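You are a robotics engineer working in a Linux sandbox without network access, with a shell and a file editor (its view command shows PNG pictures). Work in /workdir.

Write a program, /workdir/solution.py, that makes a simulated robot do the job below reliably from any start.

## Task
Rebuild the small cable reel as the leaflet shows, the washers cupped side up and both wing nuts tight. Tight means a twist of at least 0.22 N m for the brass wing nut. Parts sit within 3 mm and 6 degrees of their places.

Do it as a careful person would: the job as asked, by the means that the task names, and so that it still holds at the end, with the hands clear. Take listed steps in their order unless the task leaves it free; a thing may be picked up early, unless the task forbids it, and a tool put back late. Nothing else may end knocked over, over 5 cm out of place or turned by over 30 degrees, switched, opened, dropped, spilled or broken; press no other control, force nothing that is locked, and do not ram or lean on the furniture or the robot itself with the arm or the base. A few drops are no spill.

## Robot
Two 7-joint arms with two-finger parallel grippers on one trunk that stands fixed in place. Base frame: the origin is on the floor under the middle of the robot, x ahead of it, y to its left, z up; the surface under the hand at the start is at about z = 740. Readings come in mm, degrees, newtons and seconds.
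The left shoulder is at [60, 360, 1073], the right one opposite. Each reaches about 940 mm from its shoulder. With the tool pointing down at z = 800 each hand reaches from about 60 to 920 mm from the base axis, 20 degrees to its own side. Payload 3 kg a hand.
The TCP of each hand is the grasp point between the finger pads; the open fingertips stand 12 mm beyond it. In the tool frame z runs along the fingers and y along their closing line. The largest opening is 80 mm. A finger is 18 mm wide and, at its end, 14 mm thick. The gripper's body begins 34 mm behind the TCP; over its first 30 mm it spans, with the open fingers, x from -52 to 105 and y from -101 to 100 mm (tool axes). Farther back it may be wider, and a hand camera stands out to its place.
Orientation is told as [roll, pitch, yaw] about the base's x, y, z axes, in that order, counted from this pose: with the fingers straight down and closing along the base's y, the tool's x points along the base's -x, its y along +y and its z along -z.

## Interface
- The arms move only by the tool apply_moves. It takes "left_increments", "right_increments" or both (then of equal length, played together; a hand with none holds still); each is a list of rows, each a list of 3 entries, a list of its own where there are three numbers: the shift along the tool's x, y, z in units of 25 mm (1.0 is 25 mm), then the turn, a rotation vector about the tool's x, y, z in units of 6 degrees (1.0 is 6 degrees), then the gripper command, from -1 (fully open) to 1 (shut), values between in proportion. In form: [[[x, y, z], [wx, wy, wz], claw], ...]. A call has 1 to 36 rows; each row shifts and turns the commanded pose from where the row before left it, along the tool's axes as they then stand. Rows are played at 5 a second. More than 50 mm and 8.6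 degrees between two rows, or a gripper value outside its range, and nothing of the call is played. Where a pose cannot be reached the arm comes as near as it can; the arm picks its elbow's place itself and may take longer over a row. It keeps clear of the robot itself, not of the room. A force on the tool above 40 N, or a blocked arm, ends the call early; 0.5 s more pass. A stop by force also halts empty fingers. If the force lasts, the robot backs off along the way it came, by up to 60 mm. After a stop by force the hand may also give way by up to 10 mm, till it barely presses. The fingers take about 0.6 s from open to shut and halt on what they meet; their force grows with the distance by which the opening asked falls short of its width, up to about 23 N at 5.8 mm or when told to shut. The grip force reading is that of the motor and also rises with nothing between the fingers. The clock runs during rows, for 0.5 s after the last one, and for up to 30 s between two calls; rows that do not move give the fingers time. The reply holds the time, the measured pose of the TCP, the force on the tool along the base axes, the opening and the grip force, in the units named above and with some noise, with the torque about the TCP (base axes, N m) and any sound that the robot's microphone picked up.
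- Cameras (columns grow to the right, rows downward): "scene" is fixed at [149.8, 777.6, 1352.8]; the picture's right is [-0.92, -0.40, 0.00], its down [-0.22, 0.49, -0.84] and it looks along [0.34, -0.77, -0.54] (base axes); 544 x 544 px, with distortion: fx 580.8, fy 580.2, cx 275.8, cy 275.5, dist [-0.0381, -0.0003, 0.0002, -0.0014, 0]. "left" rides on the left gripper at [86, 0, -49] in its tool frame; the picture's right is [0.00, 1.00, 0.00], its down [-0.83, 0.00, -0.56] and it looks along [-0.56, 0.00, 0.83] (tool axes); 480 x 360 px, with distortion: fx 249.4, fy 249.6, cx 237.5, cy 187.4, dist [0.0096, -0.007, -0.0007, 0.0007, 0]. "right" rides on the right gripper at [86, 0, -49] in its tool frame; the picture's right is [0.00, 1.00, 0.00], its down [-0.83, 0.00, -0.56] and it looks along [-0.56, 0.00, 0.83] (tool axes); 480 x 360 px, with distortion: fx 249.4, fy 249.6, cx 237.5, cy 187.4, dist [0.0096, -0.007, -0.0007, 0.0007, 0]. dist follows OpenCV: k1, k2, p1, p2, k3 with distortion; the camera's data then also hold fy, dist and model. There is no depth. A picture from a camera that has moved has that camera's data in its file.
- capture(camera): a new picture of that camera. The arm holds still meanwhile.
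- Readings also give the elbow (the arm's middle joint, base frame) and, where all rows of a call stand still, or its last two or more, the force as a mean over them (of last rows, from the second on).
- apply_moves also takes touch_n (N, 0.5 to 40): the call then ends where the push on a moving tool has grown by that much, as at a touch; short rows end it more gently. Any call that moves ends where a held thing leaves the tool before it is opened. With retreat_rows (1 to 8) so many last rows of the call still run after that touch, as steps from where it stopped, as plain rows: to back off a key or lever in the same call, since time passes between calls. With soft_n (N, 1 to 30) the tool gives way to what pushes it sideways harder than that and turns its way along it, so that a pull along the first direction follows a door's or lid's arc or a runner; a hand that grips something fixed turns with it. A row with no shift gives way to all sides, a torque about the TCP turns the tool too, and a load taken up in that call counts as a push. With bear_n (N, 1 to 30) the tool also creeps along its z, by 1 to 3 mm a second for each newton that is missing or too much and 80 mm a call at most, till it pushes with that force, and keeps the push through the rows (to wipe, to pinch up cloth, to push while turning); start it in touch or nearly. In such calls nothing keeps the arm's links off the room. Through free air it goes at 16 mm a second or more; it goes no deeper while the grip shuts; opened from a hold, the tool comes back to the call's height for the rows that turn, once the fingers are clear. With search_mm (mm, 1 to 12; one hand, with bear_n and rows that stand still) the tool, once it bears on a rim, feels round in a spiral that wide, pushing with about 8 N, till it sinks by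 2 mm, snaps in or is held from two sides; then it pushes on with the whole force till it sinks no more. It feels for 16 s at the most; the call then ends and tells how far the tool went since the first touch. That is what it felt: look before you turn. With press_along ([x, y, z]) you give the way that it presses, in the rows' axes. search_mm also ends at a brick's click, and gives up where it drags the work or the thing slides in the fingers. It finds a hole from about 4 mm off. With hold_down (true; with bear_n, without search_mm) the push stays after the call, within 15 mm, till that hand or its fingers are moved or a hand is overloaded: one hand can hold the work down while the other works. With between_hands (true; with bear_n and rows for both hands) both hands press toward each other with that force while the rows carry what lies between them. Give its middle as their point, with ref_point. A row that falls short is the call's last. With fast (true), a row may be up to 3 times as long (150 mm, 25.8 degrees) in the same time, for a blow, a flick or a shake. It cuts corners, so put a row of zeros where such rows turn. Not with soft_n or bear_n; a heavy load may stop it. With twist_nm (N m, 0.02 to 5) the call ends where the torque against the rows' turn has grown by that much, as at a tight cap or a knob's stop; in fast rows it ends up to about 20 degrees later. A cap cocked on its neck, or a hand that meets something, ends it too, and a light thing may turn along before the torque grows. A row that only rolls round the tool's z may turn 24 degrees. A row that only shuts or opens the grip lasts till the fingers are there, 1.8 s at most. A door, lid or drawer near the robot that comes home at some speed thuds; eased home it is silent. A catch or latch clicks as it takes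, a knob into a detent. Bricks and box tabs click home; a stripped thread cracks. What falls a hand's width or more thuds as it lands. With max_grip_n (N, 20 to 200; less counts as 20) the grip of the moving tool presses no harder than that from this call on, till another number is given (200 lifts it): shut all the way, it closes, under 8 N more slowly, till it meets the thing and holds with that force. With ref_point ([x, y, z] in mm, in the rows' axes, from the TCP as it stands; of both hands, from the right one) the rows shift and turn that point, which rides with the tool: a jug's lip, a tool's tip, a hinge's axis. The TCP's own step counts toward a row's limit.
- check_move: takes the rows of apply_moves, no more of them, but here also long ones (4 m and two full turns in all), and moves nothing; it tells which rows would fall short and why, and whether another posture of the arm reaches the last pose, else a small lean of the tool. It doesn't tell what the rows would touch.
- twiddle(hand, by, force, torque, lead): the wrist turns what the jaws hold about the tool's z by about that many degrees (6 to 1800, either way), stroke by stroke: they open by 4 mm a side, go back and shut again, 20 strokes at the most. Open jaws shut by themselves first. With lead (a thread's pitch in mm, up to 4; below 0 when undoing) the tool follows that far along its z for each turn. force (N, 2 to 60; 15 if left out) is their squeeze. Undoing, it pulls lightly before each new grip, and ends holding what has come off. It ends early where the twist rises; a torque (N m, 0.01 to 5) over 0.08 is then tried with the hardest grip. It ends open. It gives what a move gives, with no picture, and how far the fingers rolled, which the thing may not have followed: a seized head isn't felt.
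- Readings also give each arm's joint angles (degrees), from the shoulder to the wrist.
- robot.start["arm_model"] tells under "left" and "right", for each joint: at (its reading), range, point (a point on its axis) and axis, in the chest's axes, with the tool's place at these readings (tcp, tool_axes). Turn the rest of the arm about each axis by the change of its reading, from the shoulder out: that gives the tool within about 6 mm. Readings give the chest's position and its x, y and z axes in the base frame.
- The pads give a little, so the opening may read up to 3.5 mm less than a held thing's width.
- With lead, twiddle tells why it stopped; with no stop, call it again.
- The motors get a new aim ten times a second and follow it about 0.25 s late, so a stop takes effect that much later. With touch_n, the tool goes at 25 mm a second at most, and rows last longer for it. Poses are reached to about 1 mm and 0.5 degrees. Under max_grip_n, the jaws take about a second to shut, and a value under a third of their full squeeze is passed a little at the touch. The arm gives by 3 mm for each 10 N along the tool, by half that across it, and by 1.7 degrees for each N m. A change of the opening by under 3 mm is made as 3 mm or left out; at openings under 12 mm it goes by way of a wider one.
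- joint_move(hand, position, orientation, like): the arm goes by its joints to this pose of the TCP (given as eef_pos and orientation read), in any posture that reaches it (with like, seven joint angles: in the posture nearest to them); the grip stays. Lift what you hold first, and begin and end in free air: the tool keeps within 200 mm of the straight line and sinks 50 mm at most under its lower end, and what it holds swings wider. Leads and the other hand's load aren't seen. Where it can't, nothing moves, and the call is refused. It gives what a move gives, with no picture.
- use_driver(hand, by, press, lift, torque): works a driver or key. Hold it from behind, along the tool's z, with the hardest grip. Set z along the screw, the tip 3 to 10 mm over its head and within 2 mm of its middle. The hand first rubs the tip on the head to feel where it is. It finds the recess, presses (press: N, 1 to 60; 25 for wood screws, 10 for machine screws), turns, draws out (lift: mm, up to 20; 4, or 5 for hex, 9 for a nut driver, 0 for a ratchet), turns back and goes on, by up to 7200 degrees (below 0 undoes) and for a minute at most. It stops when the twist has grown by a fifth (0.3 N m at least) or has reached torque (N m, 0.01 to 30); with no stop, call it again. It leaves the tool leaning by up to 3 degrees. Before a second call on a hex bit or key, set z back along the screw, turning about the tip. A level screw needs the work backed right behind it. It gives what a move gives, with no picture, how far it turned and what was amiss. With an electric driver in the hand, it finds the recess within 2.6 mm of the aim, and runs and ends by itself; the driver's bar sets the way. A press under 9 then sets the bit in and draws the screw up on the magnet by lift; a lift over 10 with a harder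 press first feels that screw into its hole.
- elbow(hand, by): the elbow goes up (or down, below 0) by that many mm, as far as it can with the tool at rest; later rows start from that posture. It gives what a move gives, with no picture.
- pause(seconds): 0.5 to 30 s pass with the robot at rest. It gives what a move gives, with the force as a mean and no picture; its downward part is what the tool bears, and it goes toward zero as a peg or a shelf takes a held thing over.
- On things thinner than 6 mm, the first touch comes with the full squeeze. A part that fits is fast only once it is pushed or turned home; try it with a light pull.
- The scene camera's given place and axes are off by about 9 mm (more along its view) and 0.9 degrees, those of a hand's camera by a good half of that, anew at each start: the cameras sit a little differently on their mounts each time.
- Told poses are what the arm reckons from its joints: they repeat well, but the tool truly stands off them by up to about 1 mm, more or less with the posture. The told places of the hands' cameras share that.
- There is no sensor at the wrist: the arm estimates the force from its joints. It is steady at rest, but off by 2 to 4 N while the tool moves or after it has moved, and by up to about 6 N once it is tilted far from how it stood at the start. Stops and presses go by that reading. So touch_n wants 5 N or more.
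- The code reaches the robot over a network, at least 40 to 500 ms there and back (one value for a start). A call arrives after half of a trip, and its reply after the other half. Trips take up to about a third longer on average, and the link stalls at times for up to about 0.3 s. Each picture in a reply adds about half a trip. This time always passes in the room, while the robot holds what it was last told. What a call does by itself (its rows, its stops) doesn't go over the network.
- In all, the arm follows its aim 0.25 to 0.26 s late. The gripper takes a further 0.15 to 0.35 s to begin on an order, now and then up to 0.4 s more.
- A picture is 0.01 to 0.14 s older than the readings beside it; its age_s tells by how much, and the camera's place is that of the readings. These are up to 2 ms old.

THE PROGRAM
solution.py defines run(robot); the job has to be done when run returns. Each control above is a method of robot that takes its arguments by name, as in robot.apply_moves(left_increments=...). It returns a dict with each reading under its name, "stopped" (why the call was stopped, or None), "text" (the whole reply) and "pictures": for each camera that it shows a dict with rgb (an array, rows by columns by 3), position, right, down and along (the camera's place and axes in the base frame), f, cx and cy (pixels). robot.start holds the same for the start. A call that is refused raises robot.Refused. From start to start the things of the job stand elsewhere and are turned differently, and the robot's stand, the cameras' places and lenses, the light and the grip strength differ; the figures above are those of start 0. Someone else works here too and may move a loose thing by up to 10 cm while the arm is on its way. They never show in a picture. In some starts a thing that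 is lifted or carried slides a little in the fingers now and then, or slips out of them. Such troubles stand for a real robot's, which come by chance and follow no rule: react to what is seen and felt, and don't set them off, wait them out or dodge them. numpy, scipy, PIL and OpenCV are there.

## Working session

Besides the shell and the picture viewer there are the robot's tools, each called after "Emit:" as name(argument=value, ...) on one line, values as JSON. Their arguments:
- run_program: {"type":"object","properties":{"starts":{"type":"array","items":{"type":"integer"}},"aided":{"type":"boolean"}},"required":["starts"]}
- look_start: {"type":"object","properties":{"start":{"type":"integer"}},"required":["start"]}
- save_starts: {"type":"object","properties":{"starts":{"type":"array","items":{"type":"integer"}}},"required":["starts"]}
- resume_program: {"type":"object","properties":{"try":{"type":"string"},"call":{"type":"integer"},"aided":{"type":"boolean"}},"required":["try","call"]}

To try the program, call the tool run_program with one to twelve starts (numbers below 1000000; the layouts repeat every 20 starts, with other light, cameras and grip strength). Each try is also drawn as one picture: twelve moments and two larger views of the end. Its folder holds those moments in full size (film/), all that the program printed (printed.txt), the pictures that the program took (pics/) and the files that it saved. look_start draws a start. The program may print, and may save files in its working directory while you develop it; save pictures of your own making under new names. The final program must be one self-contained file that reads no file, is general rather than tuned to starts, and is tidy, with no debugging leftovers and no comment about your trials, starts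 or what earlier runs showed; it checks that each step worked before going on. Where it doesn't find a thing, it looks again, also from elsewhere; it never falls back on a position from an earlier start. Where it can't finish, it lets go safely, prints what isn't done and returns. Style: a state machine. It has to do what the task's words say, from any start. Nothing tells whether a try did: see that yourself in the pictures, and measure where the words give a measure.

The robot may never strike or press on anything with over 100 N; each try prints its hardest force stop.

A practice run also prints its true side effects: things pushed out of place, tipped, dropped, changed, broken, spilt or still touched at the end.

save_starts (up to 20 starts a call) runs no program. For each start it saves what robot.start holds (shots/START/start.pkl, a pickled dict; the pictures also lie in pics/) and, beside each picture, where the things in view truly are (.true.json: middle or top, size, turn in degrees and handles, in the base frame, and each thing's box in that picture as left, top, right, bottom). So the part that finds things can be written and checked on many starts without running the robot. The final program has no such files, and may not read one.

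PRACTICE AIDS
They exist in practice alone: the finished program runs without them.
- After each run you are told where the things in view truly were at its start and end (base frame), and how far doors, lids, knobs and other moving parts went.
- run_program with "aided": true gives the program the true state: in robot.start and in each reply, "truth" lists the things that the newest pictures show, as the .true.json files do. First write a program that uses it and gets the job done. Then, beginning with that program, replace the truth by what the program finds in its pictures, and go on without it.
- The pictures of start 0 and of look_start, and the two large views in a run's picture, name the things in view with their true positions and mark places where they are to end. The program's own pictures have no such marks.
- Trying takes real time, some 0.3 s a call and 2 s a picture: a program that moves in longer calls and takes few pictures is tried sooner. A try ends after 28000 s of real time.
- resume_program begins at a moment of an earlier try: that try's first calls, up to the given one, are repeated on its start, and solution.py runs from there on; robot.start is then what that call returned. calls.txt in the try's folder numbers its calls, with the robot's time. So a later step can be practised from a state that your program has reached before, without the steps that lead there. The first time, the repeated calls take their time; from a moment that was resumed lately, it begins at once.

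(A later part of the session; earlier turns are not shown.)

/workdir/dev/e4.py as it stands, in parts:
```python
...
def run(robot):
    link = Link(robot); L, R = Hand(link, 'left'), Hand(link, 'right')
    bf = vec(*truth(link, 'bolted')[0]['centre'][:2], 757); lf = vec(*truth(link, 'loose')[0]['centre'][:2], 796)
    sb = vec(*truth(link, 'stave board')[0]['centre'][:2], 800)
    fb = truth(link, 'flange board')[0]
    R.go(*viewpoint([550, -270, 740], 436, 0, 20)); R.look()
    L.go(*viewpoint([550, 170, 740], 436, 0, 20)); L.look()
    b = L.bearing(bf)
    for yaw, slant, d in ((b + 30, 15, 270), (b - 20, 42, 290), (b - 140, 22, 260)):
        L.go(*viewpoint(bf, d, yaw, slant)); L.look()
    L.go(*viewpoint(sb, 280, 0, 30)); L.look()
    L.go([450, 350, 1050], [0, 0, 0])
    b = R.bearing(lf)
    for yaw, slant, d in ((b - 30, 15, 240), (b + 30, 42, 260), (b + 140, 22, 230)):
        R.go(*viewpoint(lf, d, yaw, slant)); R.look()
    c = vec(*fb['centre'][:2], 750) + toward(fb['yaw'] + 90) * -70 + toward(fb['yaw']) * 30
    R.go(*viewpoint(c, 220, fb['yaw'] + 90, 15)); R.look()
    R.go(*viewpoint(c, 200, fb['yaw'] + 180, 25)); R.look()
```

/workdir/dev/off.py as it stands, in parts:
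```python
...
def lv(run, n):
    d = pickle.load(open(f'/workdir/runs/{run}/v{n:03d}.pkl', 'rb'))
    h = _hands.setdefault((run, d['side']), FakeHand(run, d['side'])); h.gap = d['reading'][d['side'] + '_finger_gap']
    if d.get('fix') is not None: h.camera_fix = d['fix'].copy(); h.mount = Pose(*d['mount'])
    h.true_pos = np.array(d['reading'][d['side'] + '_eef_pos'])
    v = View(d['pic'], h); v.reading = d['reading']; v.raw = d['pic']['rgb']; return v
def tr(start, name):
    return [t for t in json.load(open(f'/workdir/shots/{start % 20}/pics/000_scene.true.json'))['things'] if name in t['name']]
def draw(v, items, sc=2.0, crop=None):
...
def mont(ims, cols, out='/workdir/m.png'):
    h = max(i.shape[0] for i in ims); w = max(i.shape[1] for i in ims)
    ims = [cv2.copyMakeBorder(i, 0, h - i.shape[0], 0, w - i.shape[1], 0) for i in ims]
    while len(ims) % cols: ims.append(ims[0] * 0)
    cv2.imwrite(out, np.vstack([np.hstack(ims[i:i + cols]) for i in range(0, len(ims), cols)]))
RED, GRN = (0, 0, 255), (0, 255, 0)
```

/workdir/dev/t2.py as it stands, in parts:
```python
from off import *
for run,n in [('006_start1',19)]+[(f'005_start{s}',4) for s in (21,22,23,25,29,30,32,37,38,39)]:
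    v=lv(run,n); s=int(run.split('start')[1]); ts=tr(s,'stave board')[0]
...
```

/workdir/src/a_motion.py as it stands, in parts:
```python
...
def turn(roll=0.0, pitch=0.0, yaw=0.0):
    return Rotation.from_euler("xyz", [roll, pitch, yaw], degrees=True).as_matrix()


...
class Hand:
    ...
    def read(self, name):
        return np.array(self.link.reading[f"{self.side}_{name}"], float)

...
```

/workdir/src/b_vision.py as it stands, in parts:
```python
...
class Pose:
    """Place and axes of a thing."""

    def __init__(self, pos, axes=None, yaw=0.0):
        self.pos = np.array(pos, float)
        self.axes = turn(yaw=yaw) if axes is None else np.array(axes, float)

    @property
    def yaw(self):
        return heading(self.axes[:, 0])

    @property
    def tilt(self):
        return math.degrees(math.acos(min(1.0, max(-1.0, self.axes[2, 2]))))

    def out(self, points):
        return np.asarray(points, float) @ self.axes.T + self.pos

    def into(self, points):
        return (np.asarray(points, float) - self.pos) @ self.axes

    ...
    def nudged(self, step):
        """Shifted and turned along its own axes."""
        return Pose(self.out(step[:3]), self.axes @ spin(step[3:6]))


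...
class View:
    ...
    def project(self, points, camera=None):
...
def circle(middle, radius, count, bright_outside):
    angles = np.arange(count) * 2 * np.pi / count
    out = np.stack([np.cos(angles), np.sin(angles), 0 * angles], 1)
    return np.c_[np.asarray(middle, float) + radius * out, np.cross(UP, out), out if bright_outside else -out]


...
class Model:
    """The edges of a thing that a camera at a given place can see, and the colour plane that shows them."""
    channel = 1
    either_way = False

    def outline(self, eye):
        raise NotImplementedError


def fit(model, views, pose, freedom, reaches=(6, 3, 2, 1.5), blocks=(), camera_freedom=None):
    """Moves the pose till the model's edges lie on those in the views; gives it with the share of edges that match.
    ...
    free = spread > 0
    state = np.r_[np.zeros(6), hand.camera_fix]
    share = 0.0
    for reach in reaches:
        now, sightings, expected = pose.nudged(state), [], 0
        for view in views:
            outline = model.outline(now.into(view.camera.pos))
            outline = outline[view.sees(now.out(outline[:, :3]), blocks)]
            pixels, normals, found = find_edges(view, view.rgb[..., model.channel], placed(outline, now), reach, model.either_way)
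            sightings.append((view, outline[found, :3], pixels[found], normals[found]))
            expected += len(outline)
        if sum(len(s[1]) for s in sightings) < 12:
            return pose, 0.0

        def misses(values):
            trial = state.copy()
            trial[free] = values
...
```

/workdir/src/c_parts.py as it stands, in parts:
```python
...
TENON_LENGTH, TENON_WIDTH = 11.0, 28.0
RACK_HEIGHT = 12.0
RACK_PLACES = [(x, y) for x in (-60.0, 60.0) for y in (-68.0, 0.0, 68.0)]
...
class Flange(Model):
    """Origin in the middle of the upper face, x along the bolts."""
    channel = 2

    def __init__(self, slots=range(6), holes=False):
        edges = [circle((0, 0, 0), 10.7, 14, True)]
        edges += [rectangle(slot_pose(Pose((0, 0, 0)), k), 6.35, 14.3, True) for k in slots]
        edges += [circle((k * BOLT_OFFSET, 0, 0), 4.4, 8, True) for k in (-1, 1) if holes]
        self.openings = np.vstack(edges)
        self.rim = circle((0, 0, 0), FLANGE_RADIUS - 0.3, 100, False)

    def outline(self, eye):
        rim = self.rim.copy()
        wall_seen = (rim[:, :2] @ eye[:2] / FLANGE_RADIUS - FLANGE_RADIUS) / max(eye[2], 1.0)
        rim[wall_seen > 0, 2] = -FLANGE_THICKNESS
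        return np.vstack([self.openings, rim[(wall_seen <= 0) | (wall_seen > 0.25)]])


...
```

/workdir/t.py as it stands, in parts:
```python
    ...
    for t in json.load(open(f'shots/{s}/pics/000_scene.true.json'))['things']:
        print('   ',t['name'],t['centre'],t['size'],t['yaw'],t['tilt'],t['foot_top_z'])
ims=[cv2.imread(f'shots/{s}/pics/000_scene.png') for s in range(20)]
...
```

View /workdir/m.png

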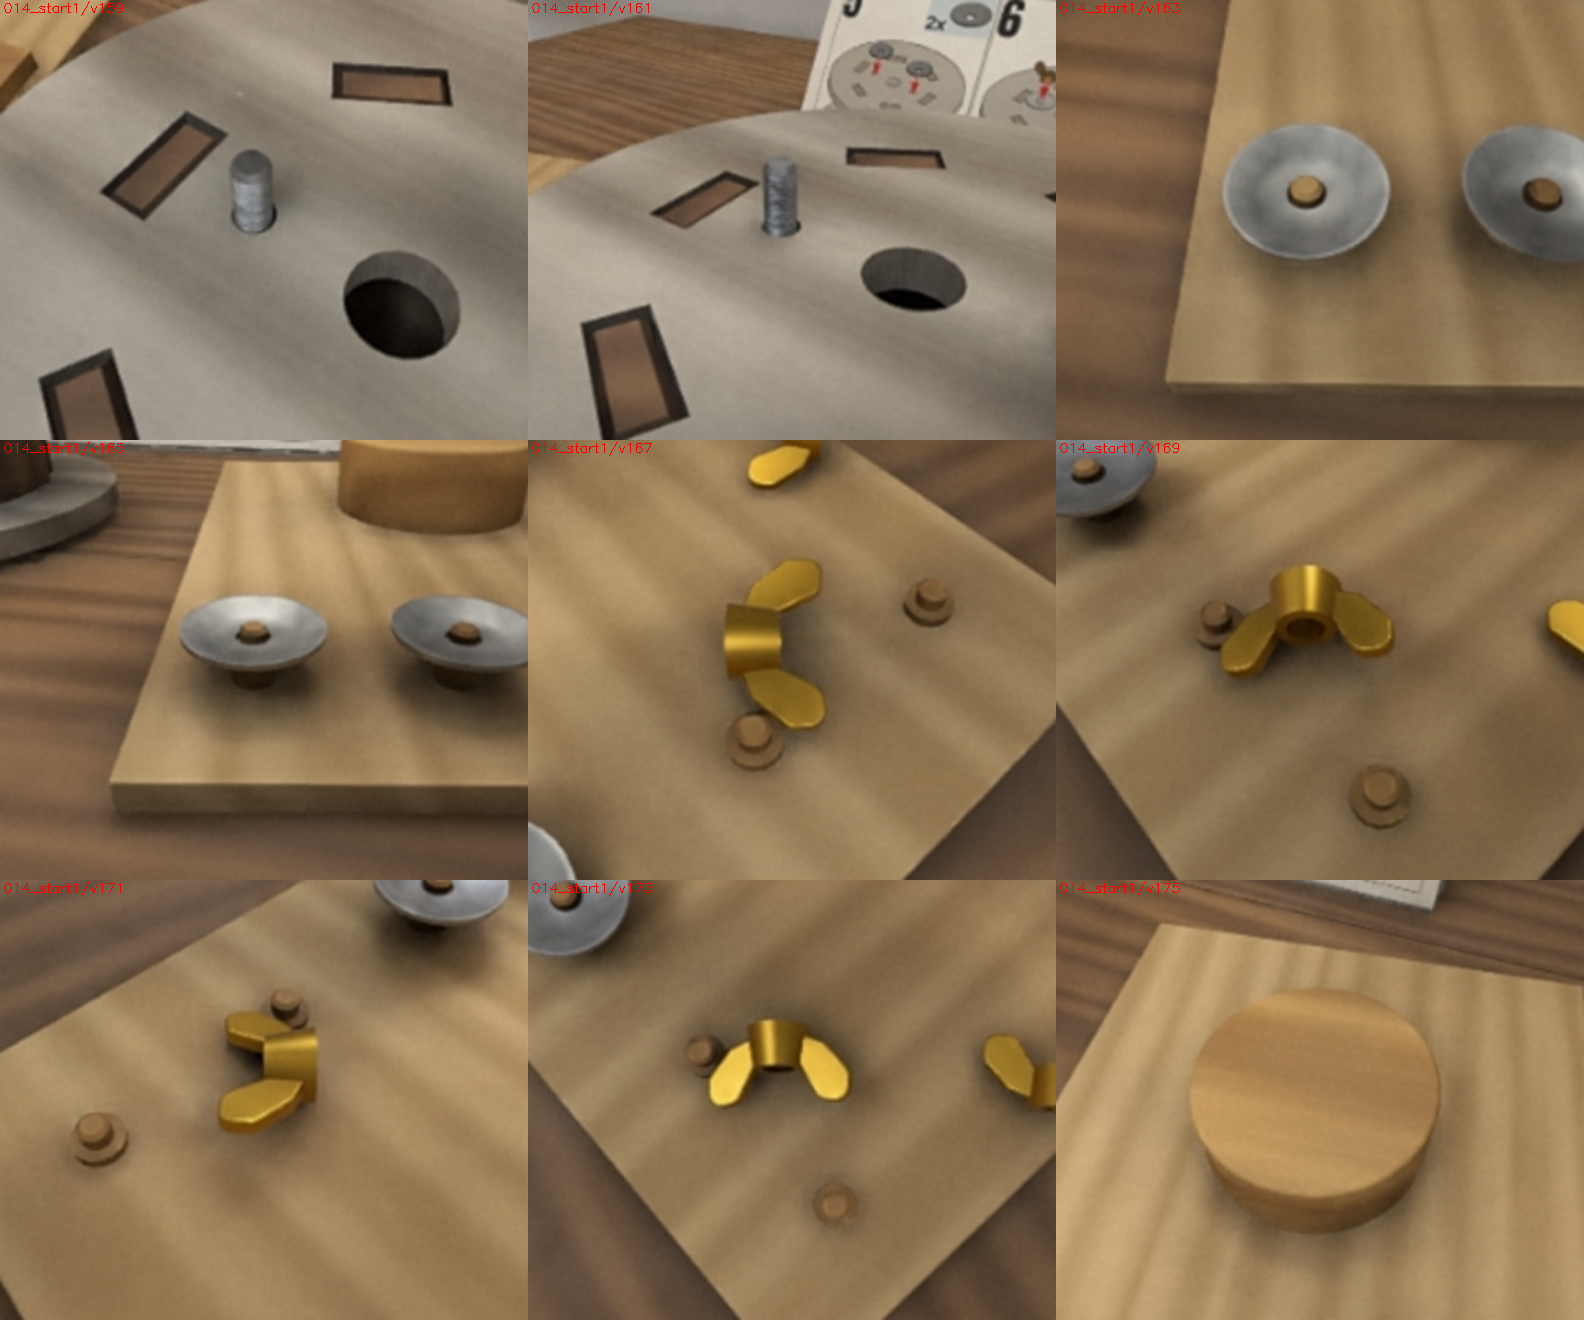

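```bash
cd /workdir/dev && cat > p1.py <<'EOF'
from off import *
ims=[]
for s in range(20):
    fb=tr(s,'flange board'); l=tr(s,'loose')[0]
    B=Pose((*l['centre'][:2],0),yaw=l['yaw']+90)
    im=np.full((330,330,3),255,np.uint8); k=1.0
    def px(p): 
        q=B.into(np.c_[np.atleast_2d(p)[:,:2],np.zeros(len(np.atleast_2d(p)))]); return np.c_[150-q[:,1]*k,100-q[:,0]*k]
    def poly(P,c): cv2.polylines(im,[(px(P)*16).astype(np.int32)],True,c,1,cv2.LINE_AA,4)
    poly(B.out([(105,110,0),(105,-110,0),(-195,-110,0),(-195,110,0)]),(0,150,200))
    poly(B.out(circle((0,0,0),43,30,1)[:,:3]),(0,100,150))
    for y in (80,28,-28,-80): poly(B.out(circle((-157,y,0),5.5,12,1)[:,:3]),(0,0,0))
    o=[]
    for n in tr(s,'nut'):
        N=Pose((*n['centre'][:2],0),yaw=n['yaw'])
        o.append((B.into(N.pos)[:2].round().tolist(),n['centre'][2],n['tilt'],n['foot_top_z']))
        if n['tilt']>45:
            poly(N.out([(8,10.5,0),(8,6,0),(19.5,-4,0),(17,-10.5,0),(6,-1,0),(-6,-1,0),(-17,-10.5,0),(-19.5,-4,0),(-8,6,0),(-8,10.5,0)]),(0,0,255))
            for sg in (1,-1): poly(N.out([(sg*23,2.5,0),(sg*37,2.5,0),(sg*37,-15.5,0),(sg*23,-15.5,0)]),(255,0,0))
        else: poly(N.out([(19,2,0),(-19,2,0),(-19,-2,0),(19,-2,0)]),(0,150,0))
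    print(s,o,[B.into((*w['centre'][:2],0))[:2].round().tolist() for w in tr(s,'washer')])
    cv2.putText(im,str(s),(5,15),0,.5,(0,0,0)); ims.append(im[40:,20:])
mont(ims,5)
EOF
python3 p1.py
```

```text
0 [([-107.0, -78.0], 757.0, 90, [749.0, 765.0]), ([-157.0, -80.0], 762.0, 0, [752.0, 773.0])] [[-157.0, 82.0], [-157.0, 30.0]]
1 [([-143.0, -43.0], 757.0, 90, [749.0, 765.0]), ([-88.0, -95.0], 757.0, 90, [749.0, 765.0])] [[-157.0, 83.0], [-157.0, 31.0]]
2 [([-157.0, -27.0], 762.0, 0, [752.0, 773.0]), ([-105.0, -111.0], 757.0, 90, [749.0, 765.0])] [[-158.0, 82.0], [-157.0, 29.0]]
3 [([-157.0, -27.0], 762.0, 0, [752.0, 773.0]), ([-28.0, -116.0], 748.0, 87, [734.0, 763.0])] [[-157.0, 81.0], [-157.0, 29.0]]
4 [([-167.0, -102.0], 757.0, 90, [749.0, 765.0]), ([-103.0, -70.0], 757.0, 90, [749.0, 765.0])] [[-157.0, 82.0], [-157.0, 29.0]]
5 [([-94.0, -85.0], 757.0, 90, [749.0, 765.0]), ([-120.0, -21.0], 757.0, 90, [749.0, 765.0])] [[-157.0, 81.0], [-157.0, 29.0]]
6 [([-157.0, -26.0], 762.0, 0, [752.0, 773.0]), ([-137.0, -81.0], 757.0, 90, [749.0, 765.0])] [[-157.0, 82.0], [-157.0, 30.0]]
7 [([-145.0, -62.0], 757.0, 90, [749.0, 765.0]), ([-91.0, -90.0], 757.0, 90, [749.0, 765.0])] [[-157.0, 81.0], [-158.0, 29.0]]
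8 [([-105.0, -48.0], 757.0, 90, [749.0, 765.0]), ([-146.0, -110.0], 757.0, 90, [749.0, 765.0])] [[-158.0, 81.0], [-157.0, 29.0]]
9 [([-152.0, -61.0], 757.0, 90, [743.0, 770.0]), ([-95.0, -94.0], 757.0, 90, [749.0, 765.0])] [[-156.0, 82.0], [-157.0, 31.0]]
10 [([-66.0, -116.0], 748.0, 86, [733.0, 763.0]), ([-123.0, -93.0], 757.0, 90, [749.0, 765.0])] [[-157.0, 82.0], [-157.0, 30.0]]
11 [([-77.0, -91.0], 757.0, 90, [749.0, 765.0]), ([-149.0, -58.0], 757.0, 90, [749.0, 765.0])] [[-156.0, 82.0], [-157.0, 30.0]]
12 [([-105.0, -57.0], 757.0, 90, [749.0, 765.0]), ([-143.0, -104.0], 757.0, 90, [749.0, 765.0])] [[-157.0, 83.0], [-157.0, 30.0]]
13 [([-158.0, -25.0], 762.0, 0, [752.0, 773.0]), ([-158.0, -80.0], 762.0, 0, [752.0, 773.0])] [[-157.0, 83.0], [-157.0, 31.0]]
14 [([-110.0, -34.0], 757.0, 90, [749.0, 765.0]), ([-157.0, -81.0], 762.0, 0, [752.0, 773.0])] [[-157.0, 81.0], [-157.0, 29.0]]
15 [([-123.0, -118.0], 748.0, 91, [734.0, 762.0]), ([-76.0, -100.0], 757.0, 90, [749.0, 765.0])] [[-156.0, 84.0], [-157.0, 31.0]]
16 [([-163.0, -93.0], 757.0, 90, [749.0, 765.0]), ([-97.0, -91.0], 757.0, 90, [749.0, 765.0])] [[-158.0, 81.0], [-158.0, 29.0]]
17 [([-54.0, -120.0], 748.0, 94, [734.0, 762.0]), ([-115.0, -72.0], 757.0, 90, [749.0, 765.0])] [[-158.0, 81.0], [-158.0, 29.0]]
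18 [([-29.0, -116.0], 748.0, 87, [734.0, 762.0]), ([-132.0, -79.0], 757.0, 90, [749.0, 765.0])] [[-157.0, 82.0], [-157.0, 30.0]]
19 [([-143.0, -98.0], 757.0, 90, [749.0, 765.0]), ([-98.0, -104.0], 757.0, 90, [749.0, 765.0])] [[-158.0, 81.0], [-157.0, 29.0]]
```

View /workdir/m.png

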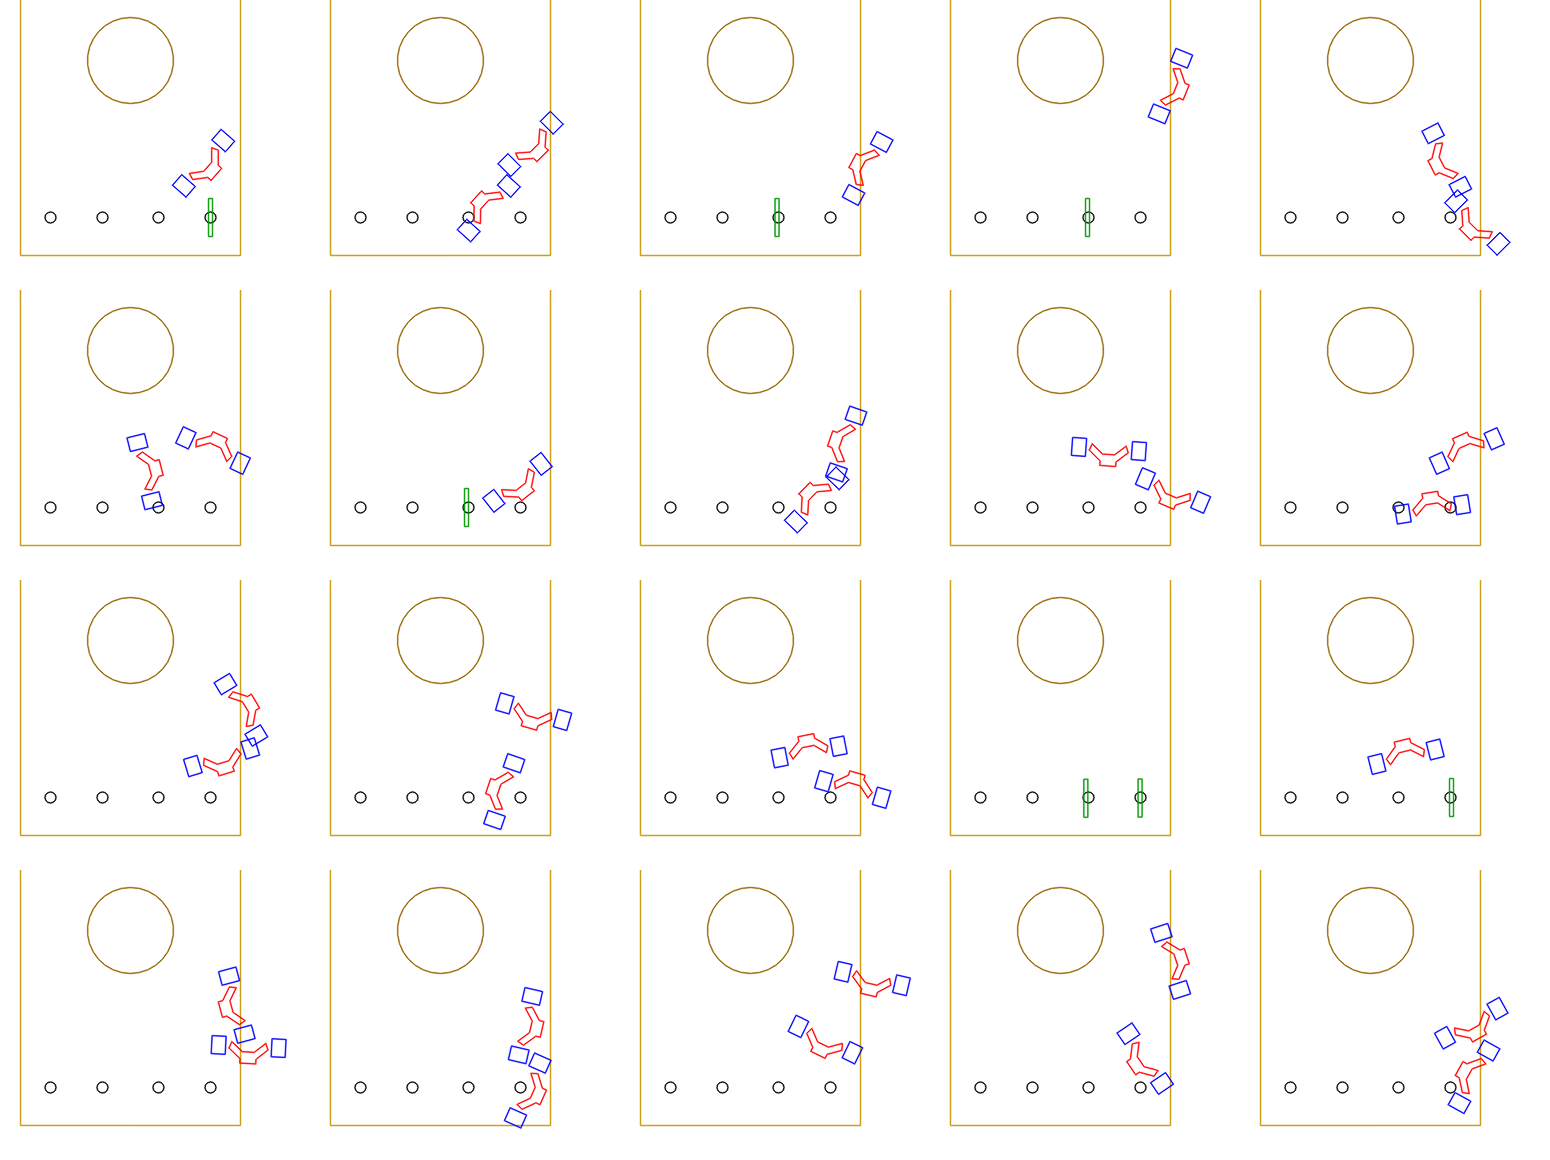

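```bash
cd /workdir/dev && cat > t5.py <<'EOF'
from off import *
ims=[]
for s in (21,22,23,25,29,32,37,38,39):
    v=lv(f'005_start{s}',23)
    c=np.mean([n['centre'] for n in tr(s,'nut')],0); q=v.project(c).astype(int)
    x0,y0=np.clip(q[0]-70,0,340),np.clip(q[1]-70,0,220)
    g=v.log[...,1]-v.log[...,2]
    cut=lambda a: cv2.resize(np.ascontiguousarray(a[y0:y0+140,x0:x0+140][::-1,::-1]),None,fx=1.8,fy=1.8,interpolation=cv2.INTER_CUBIC)
    gg=cv2.applyColorMap(np.clip(g*200,0,255).astype(np.uint8),cv2.COLORMAP_JET)
    ims+=[cut(v.raw[...,::-1]),cut(gg)]
    print(s,np.percentile(g[y0:y0+140,x0:x0+140],[10,50,80,95,98]))
mont(ims,6)
EOF
python3 t5.py
```

```text
21 [0.23 0.32 0.35 0.91 1.04]
22 [0.31 0.33 0.35 0.99 1.18]
23 [0.1  0.31 0.33 0.35 0.36]
25 [0.08 0.31 0.34 1.04 1.13]
29 [0.28 0.34 0.37 1.01 1.11]
32 [0.23 0.29 0.32 1.   1.05]
37 [0.21 0.3  0.34 1.07 1.13]
38 [0.18 0.26 0.29 0.31 0.88]
39 [0.21 0.27 0.31 0.99 1.04]
```

View /workdir/m.png

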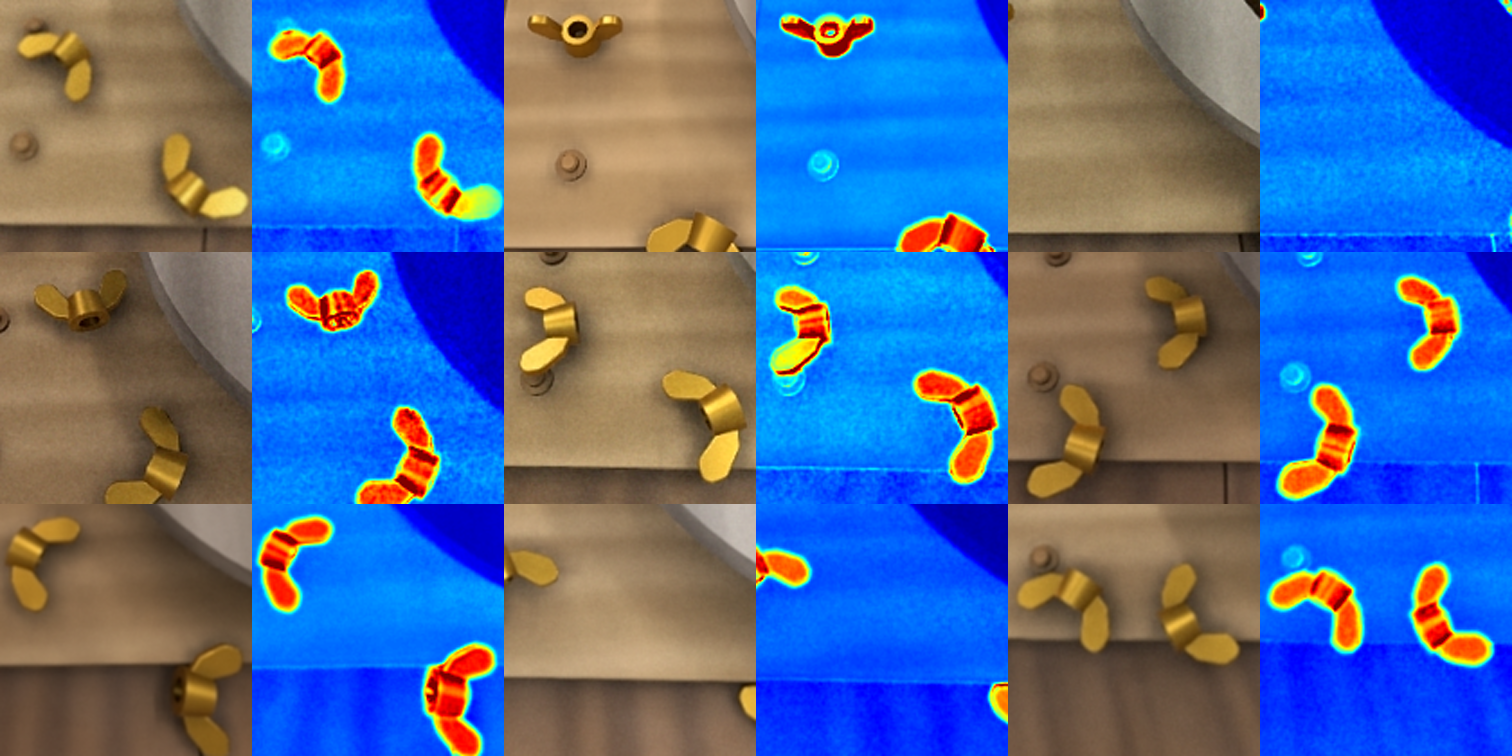

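```bash
cd /workdir/dev && cat > n1.py <<'EOF'
from off import *
from scipy.optimize import minimize
vs=[lv('014_start1',n) for n in (167,169,171,173)]
def parts(sh):
    r0,r1,h,t=sh[:4]; W=np.array(sh[4:]).reshape(-1,2)
    a=np.arange(20)*np.pi/10
    barrel=np.r_[np.c_[r0*np.cos(a),r0*np.sin(a),0*a],np.c_[r1*np.cos(a),r1*np.sin(a),0*a+h]]
    return [barrel]+[np.array([(k*s,y,z) for s,z in W for y in (-t/2,t/2)]) for k in (-1,1)]
S=4
def render(v,pose,ps,o,size):
    im=np.zeros((size*S,size*S),np.uint8)
    for p in ps:
        q=((v.project(pose.out(p))-o+.5)*S-.5)*16
        cv2.fillConvexPoly(im,cv2.convexHull(q.round().astype(np.int32)),255,cv2.LINE_AA,4)
    return cv2.GaussianBlur(cv2.resize(im,(size,size),interpolation=cv2.INTER_AREA).astype(np.float32)/255,(0,0),1.0)
P0=Pose((461,-296,757),turn(90,0,-33))@Pose((0,0,-10.5))
size=110; data=[]
for v in vs:
    o=(v.project(P0.out((0,0,10)))-size/2).astype(int)
    g=(v.log[...,1]-v.log[...,2])[o[1]:o[1]+size,o[0]:o[0]+size]
    data.append((o,np.clip((g-.42)/.4,0,1)))
sh0=np.array([8,6.6,11,3.5, 6.5,4.5, 15,8.5, 19.5,15, 19,19, 16,21, 12,19.5, 6.5,11.5])
def res(x):
    pose=P0.nudged(x[:6]); ps=parts(x[6:])
    return np.concatenate([(render(v,pose,ps,o,size)-m).ravel() for v,(o,m) in zip(vs,data)]+[(x[6:]-sh0)*.3])
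x=np.r_[np.zeros(6),sh0]
for it in range(25):
    r=res(x); n=6 if it<8 else len(x)
    J=np.stack([(res(x+.3*e)-res(x-.3*e))/.6 for e in np.eye(len(x))[:n]],1)
    x[:n]-=np.linalg.solve(J.T@J+np.eye(n)*.1,J.T@r)
print(x,(r**2).sum()); pose=P0.nudged(x[:6]); print(pose.out((0,0,10.5)),pose.axes)
ims=[]
for v,(o,m) in zip(vs,data):
    im=cv2.resize(v.raw[o[1]:o[1]+size,o[0]:o[0]+size,::-1],None,fx=4,fy=4,interpolation=cv2.INTER_CUBIC)
    for p in parts(x[6:]):
        q=((v.project(pose.out(p))-o+.5)*4-.5)*16; cv2.polylines(im,[cv2.convexHull(q.astype(np.int32))],True,(255,0,0),1,cv2.LINE_AA,4)
    ims.append(im)
mont(ims,4)
EOF
python3 n1.py
```

```text
[ 0.23 -0.16 -0.15  1.65  0.31 15.19  8.15  7.06 11.27  3.27  9.25  3.42 14.42  6.08 19.25 13.06 18.76 18.7  15.96 20.52 11.13 19.65  6.54 12.35] 197.9222724455999
[ 461.35 -296.04  756.55] [[ 0.81 -0.24 -0.54]
 [-0.52  0.12 -0.84]
 [ 0.26  0.96 -0.03]]
```

View /workdir/m.png

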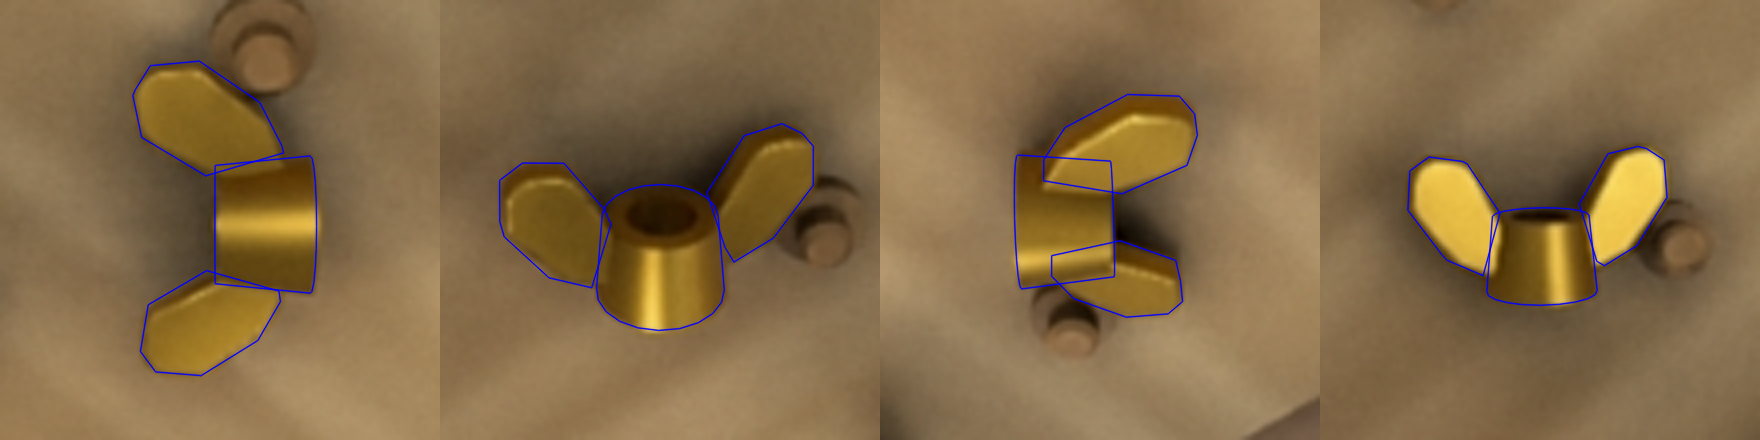

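```bash
cd /workdir && python3 - <<'EOF'
s=open('src/b_vision.py').read()
s=s.replace('''    channel = 1
    either_way = False

''','''    either_way = False

    def plane(self, view):
        return view.rgb[..., 1]

''')
s=s.replace("view.rgb[..., model.channel]","model.plane(view)")
s=s.replace('''    @property
    def green(self):
        return self.log[..., 1]
''','''    @property
    def brassiness(self):
        return self.log[..., 1] - self.log[..., 2]
''')
open('src/b_vision.py','w').write(s)
s=open('src/c_parts.py').read()
s=s.replace('''    channel = 2

    def __init__(self, slots''','''
    def __init__(self, slots''')
s=s.replace('''    def outline(self, eye):
        rim = self.rim.copy()''','''    def plane(self, view):
        return view.rgb[..., 2]

    def outline(self, eye):
        rim = self.rim.copy()''')
s+='''

class Washer(Model):
    """Origin in the middle of the rim, z out of the hollow."""

    def __init__(self):
        self.rim = circle((0, 0, 0), WASHER_RADIUS, 48, False)

    def plane(self, view):
        return view.rgb[..., 2] - view.rgb[..., 0] + 80.0

    def outline(self, eye):
        return self.rim
'''
s=s.replace("RACK_HEIGHT = 12.0","WASHER_RADIUS, WASHER_HEIGHT = 18.0, 5.0\nRACK_HEIGHT = 12.0")
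open('src/c_parts.py','w').write(s)
EOF
cd dev; cat > w1.py <<'EOF'
from off import *
vs=[lv('014_start1',n) for n in (163,165)]
for r in (17.5,17.75,18,18.25):
  W=Washer(); W.rim=circle((0,0,0),r,48,False)
  for c in ((432,-174,764),(439,-225,764)):
    p,sh=fit(W,vs,Pose(c),(3,3,3,0,0,0),(5,3,2,1.5)); print(r,p.pos,sh,[fit(W,[v],Pose(c),(3,3,3,0,0,0),(5,3,2,1.5))[0].pos for v in vs])
p,sh=fit(Washer(),vs,Pose((432,-174,764)),(3,3,3,0,0,0),(5,3,2,1.5))
mont([draw(v,[(Washer(),p,RED),(circle((0,0,-3),4.5,20,1)[:,:3],p,GRN),(circle((0,0,-15),5.5,20,1)[:,:3],p,GRN)],6,300) for v in vs],2)
EOF
python3 w1.py
```

```text
17.5 [ 431.13 -173.93  764.65] 0.6145833333333334 [array([ 430.18, -174.38,  766.62]), array([ 429.11, -174.07,  765.45])]
17.5 [ 438.3  -224.83  764.72] 0.6145833333333334 [array([ 437.35, -224.32,  766.47]), array([ 436.36, -224.23,  765.41])]
17.75 [ 431.63 -173.88  764.27] 0.7916666666666666 [array([ 431.11, -174.19,  765.33]), array([ 430.51, -173.83,  764.68])]
17.75 [ 438.84 -224.99  764.33] 0.8333333333333334 [array([ 438.36, -224.82,  765.19]), array([ 437.78, -224.58,  764.68])]
18 [ 432.07 -173.92  763.94] 0.90625 [array([ 432.03, -174.01,  764.05]), array([ 431.89, -173.58,  763.92])]
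18 [ 439.34 -225.25  763.92] 0.9166666666666666 [array([ 439.38, -225.32,  763.92]), array([ 439.12, -224.91,  763.98])]
18.25 [ 432.48 -173.74  763.54] 0.875 [array([ 432.95, -173.83,  762.77]), array([ 433.22, -173.35,  763.19])]
18.25 [ 439.8  -225.32  763.57] 0.8958333333333334 [array([ 440.39, -225.82,  762.64]), array([ 440.46, -225.24,  763.3 ])]
```

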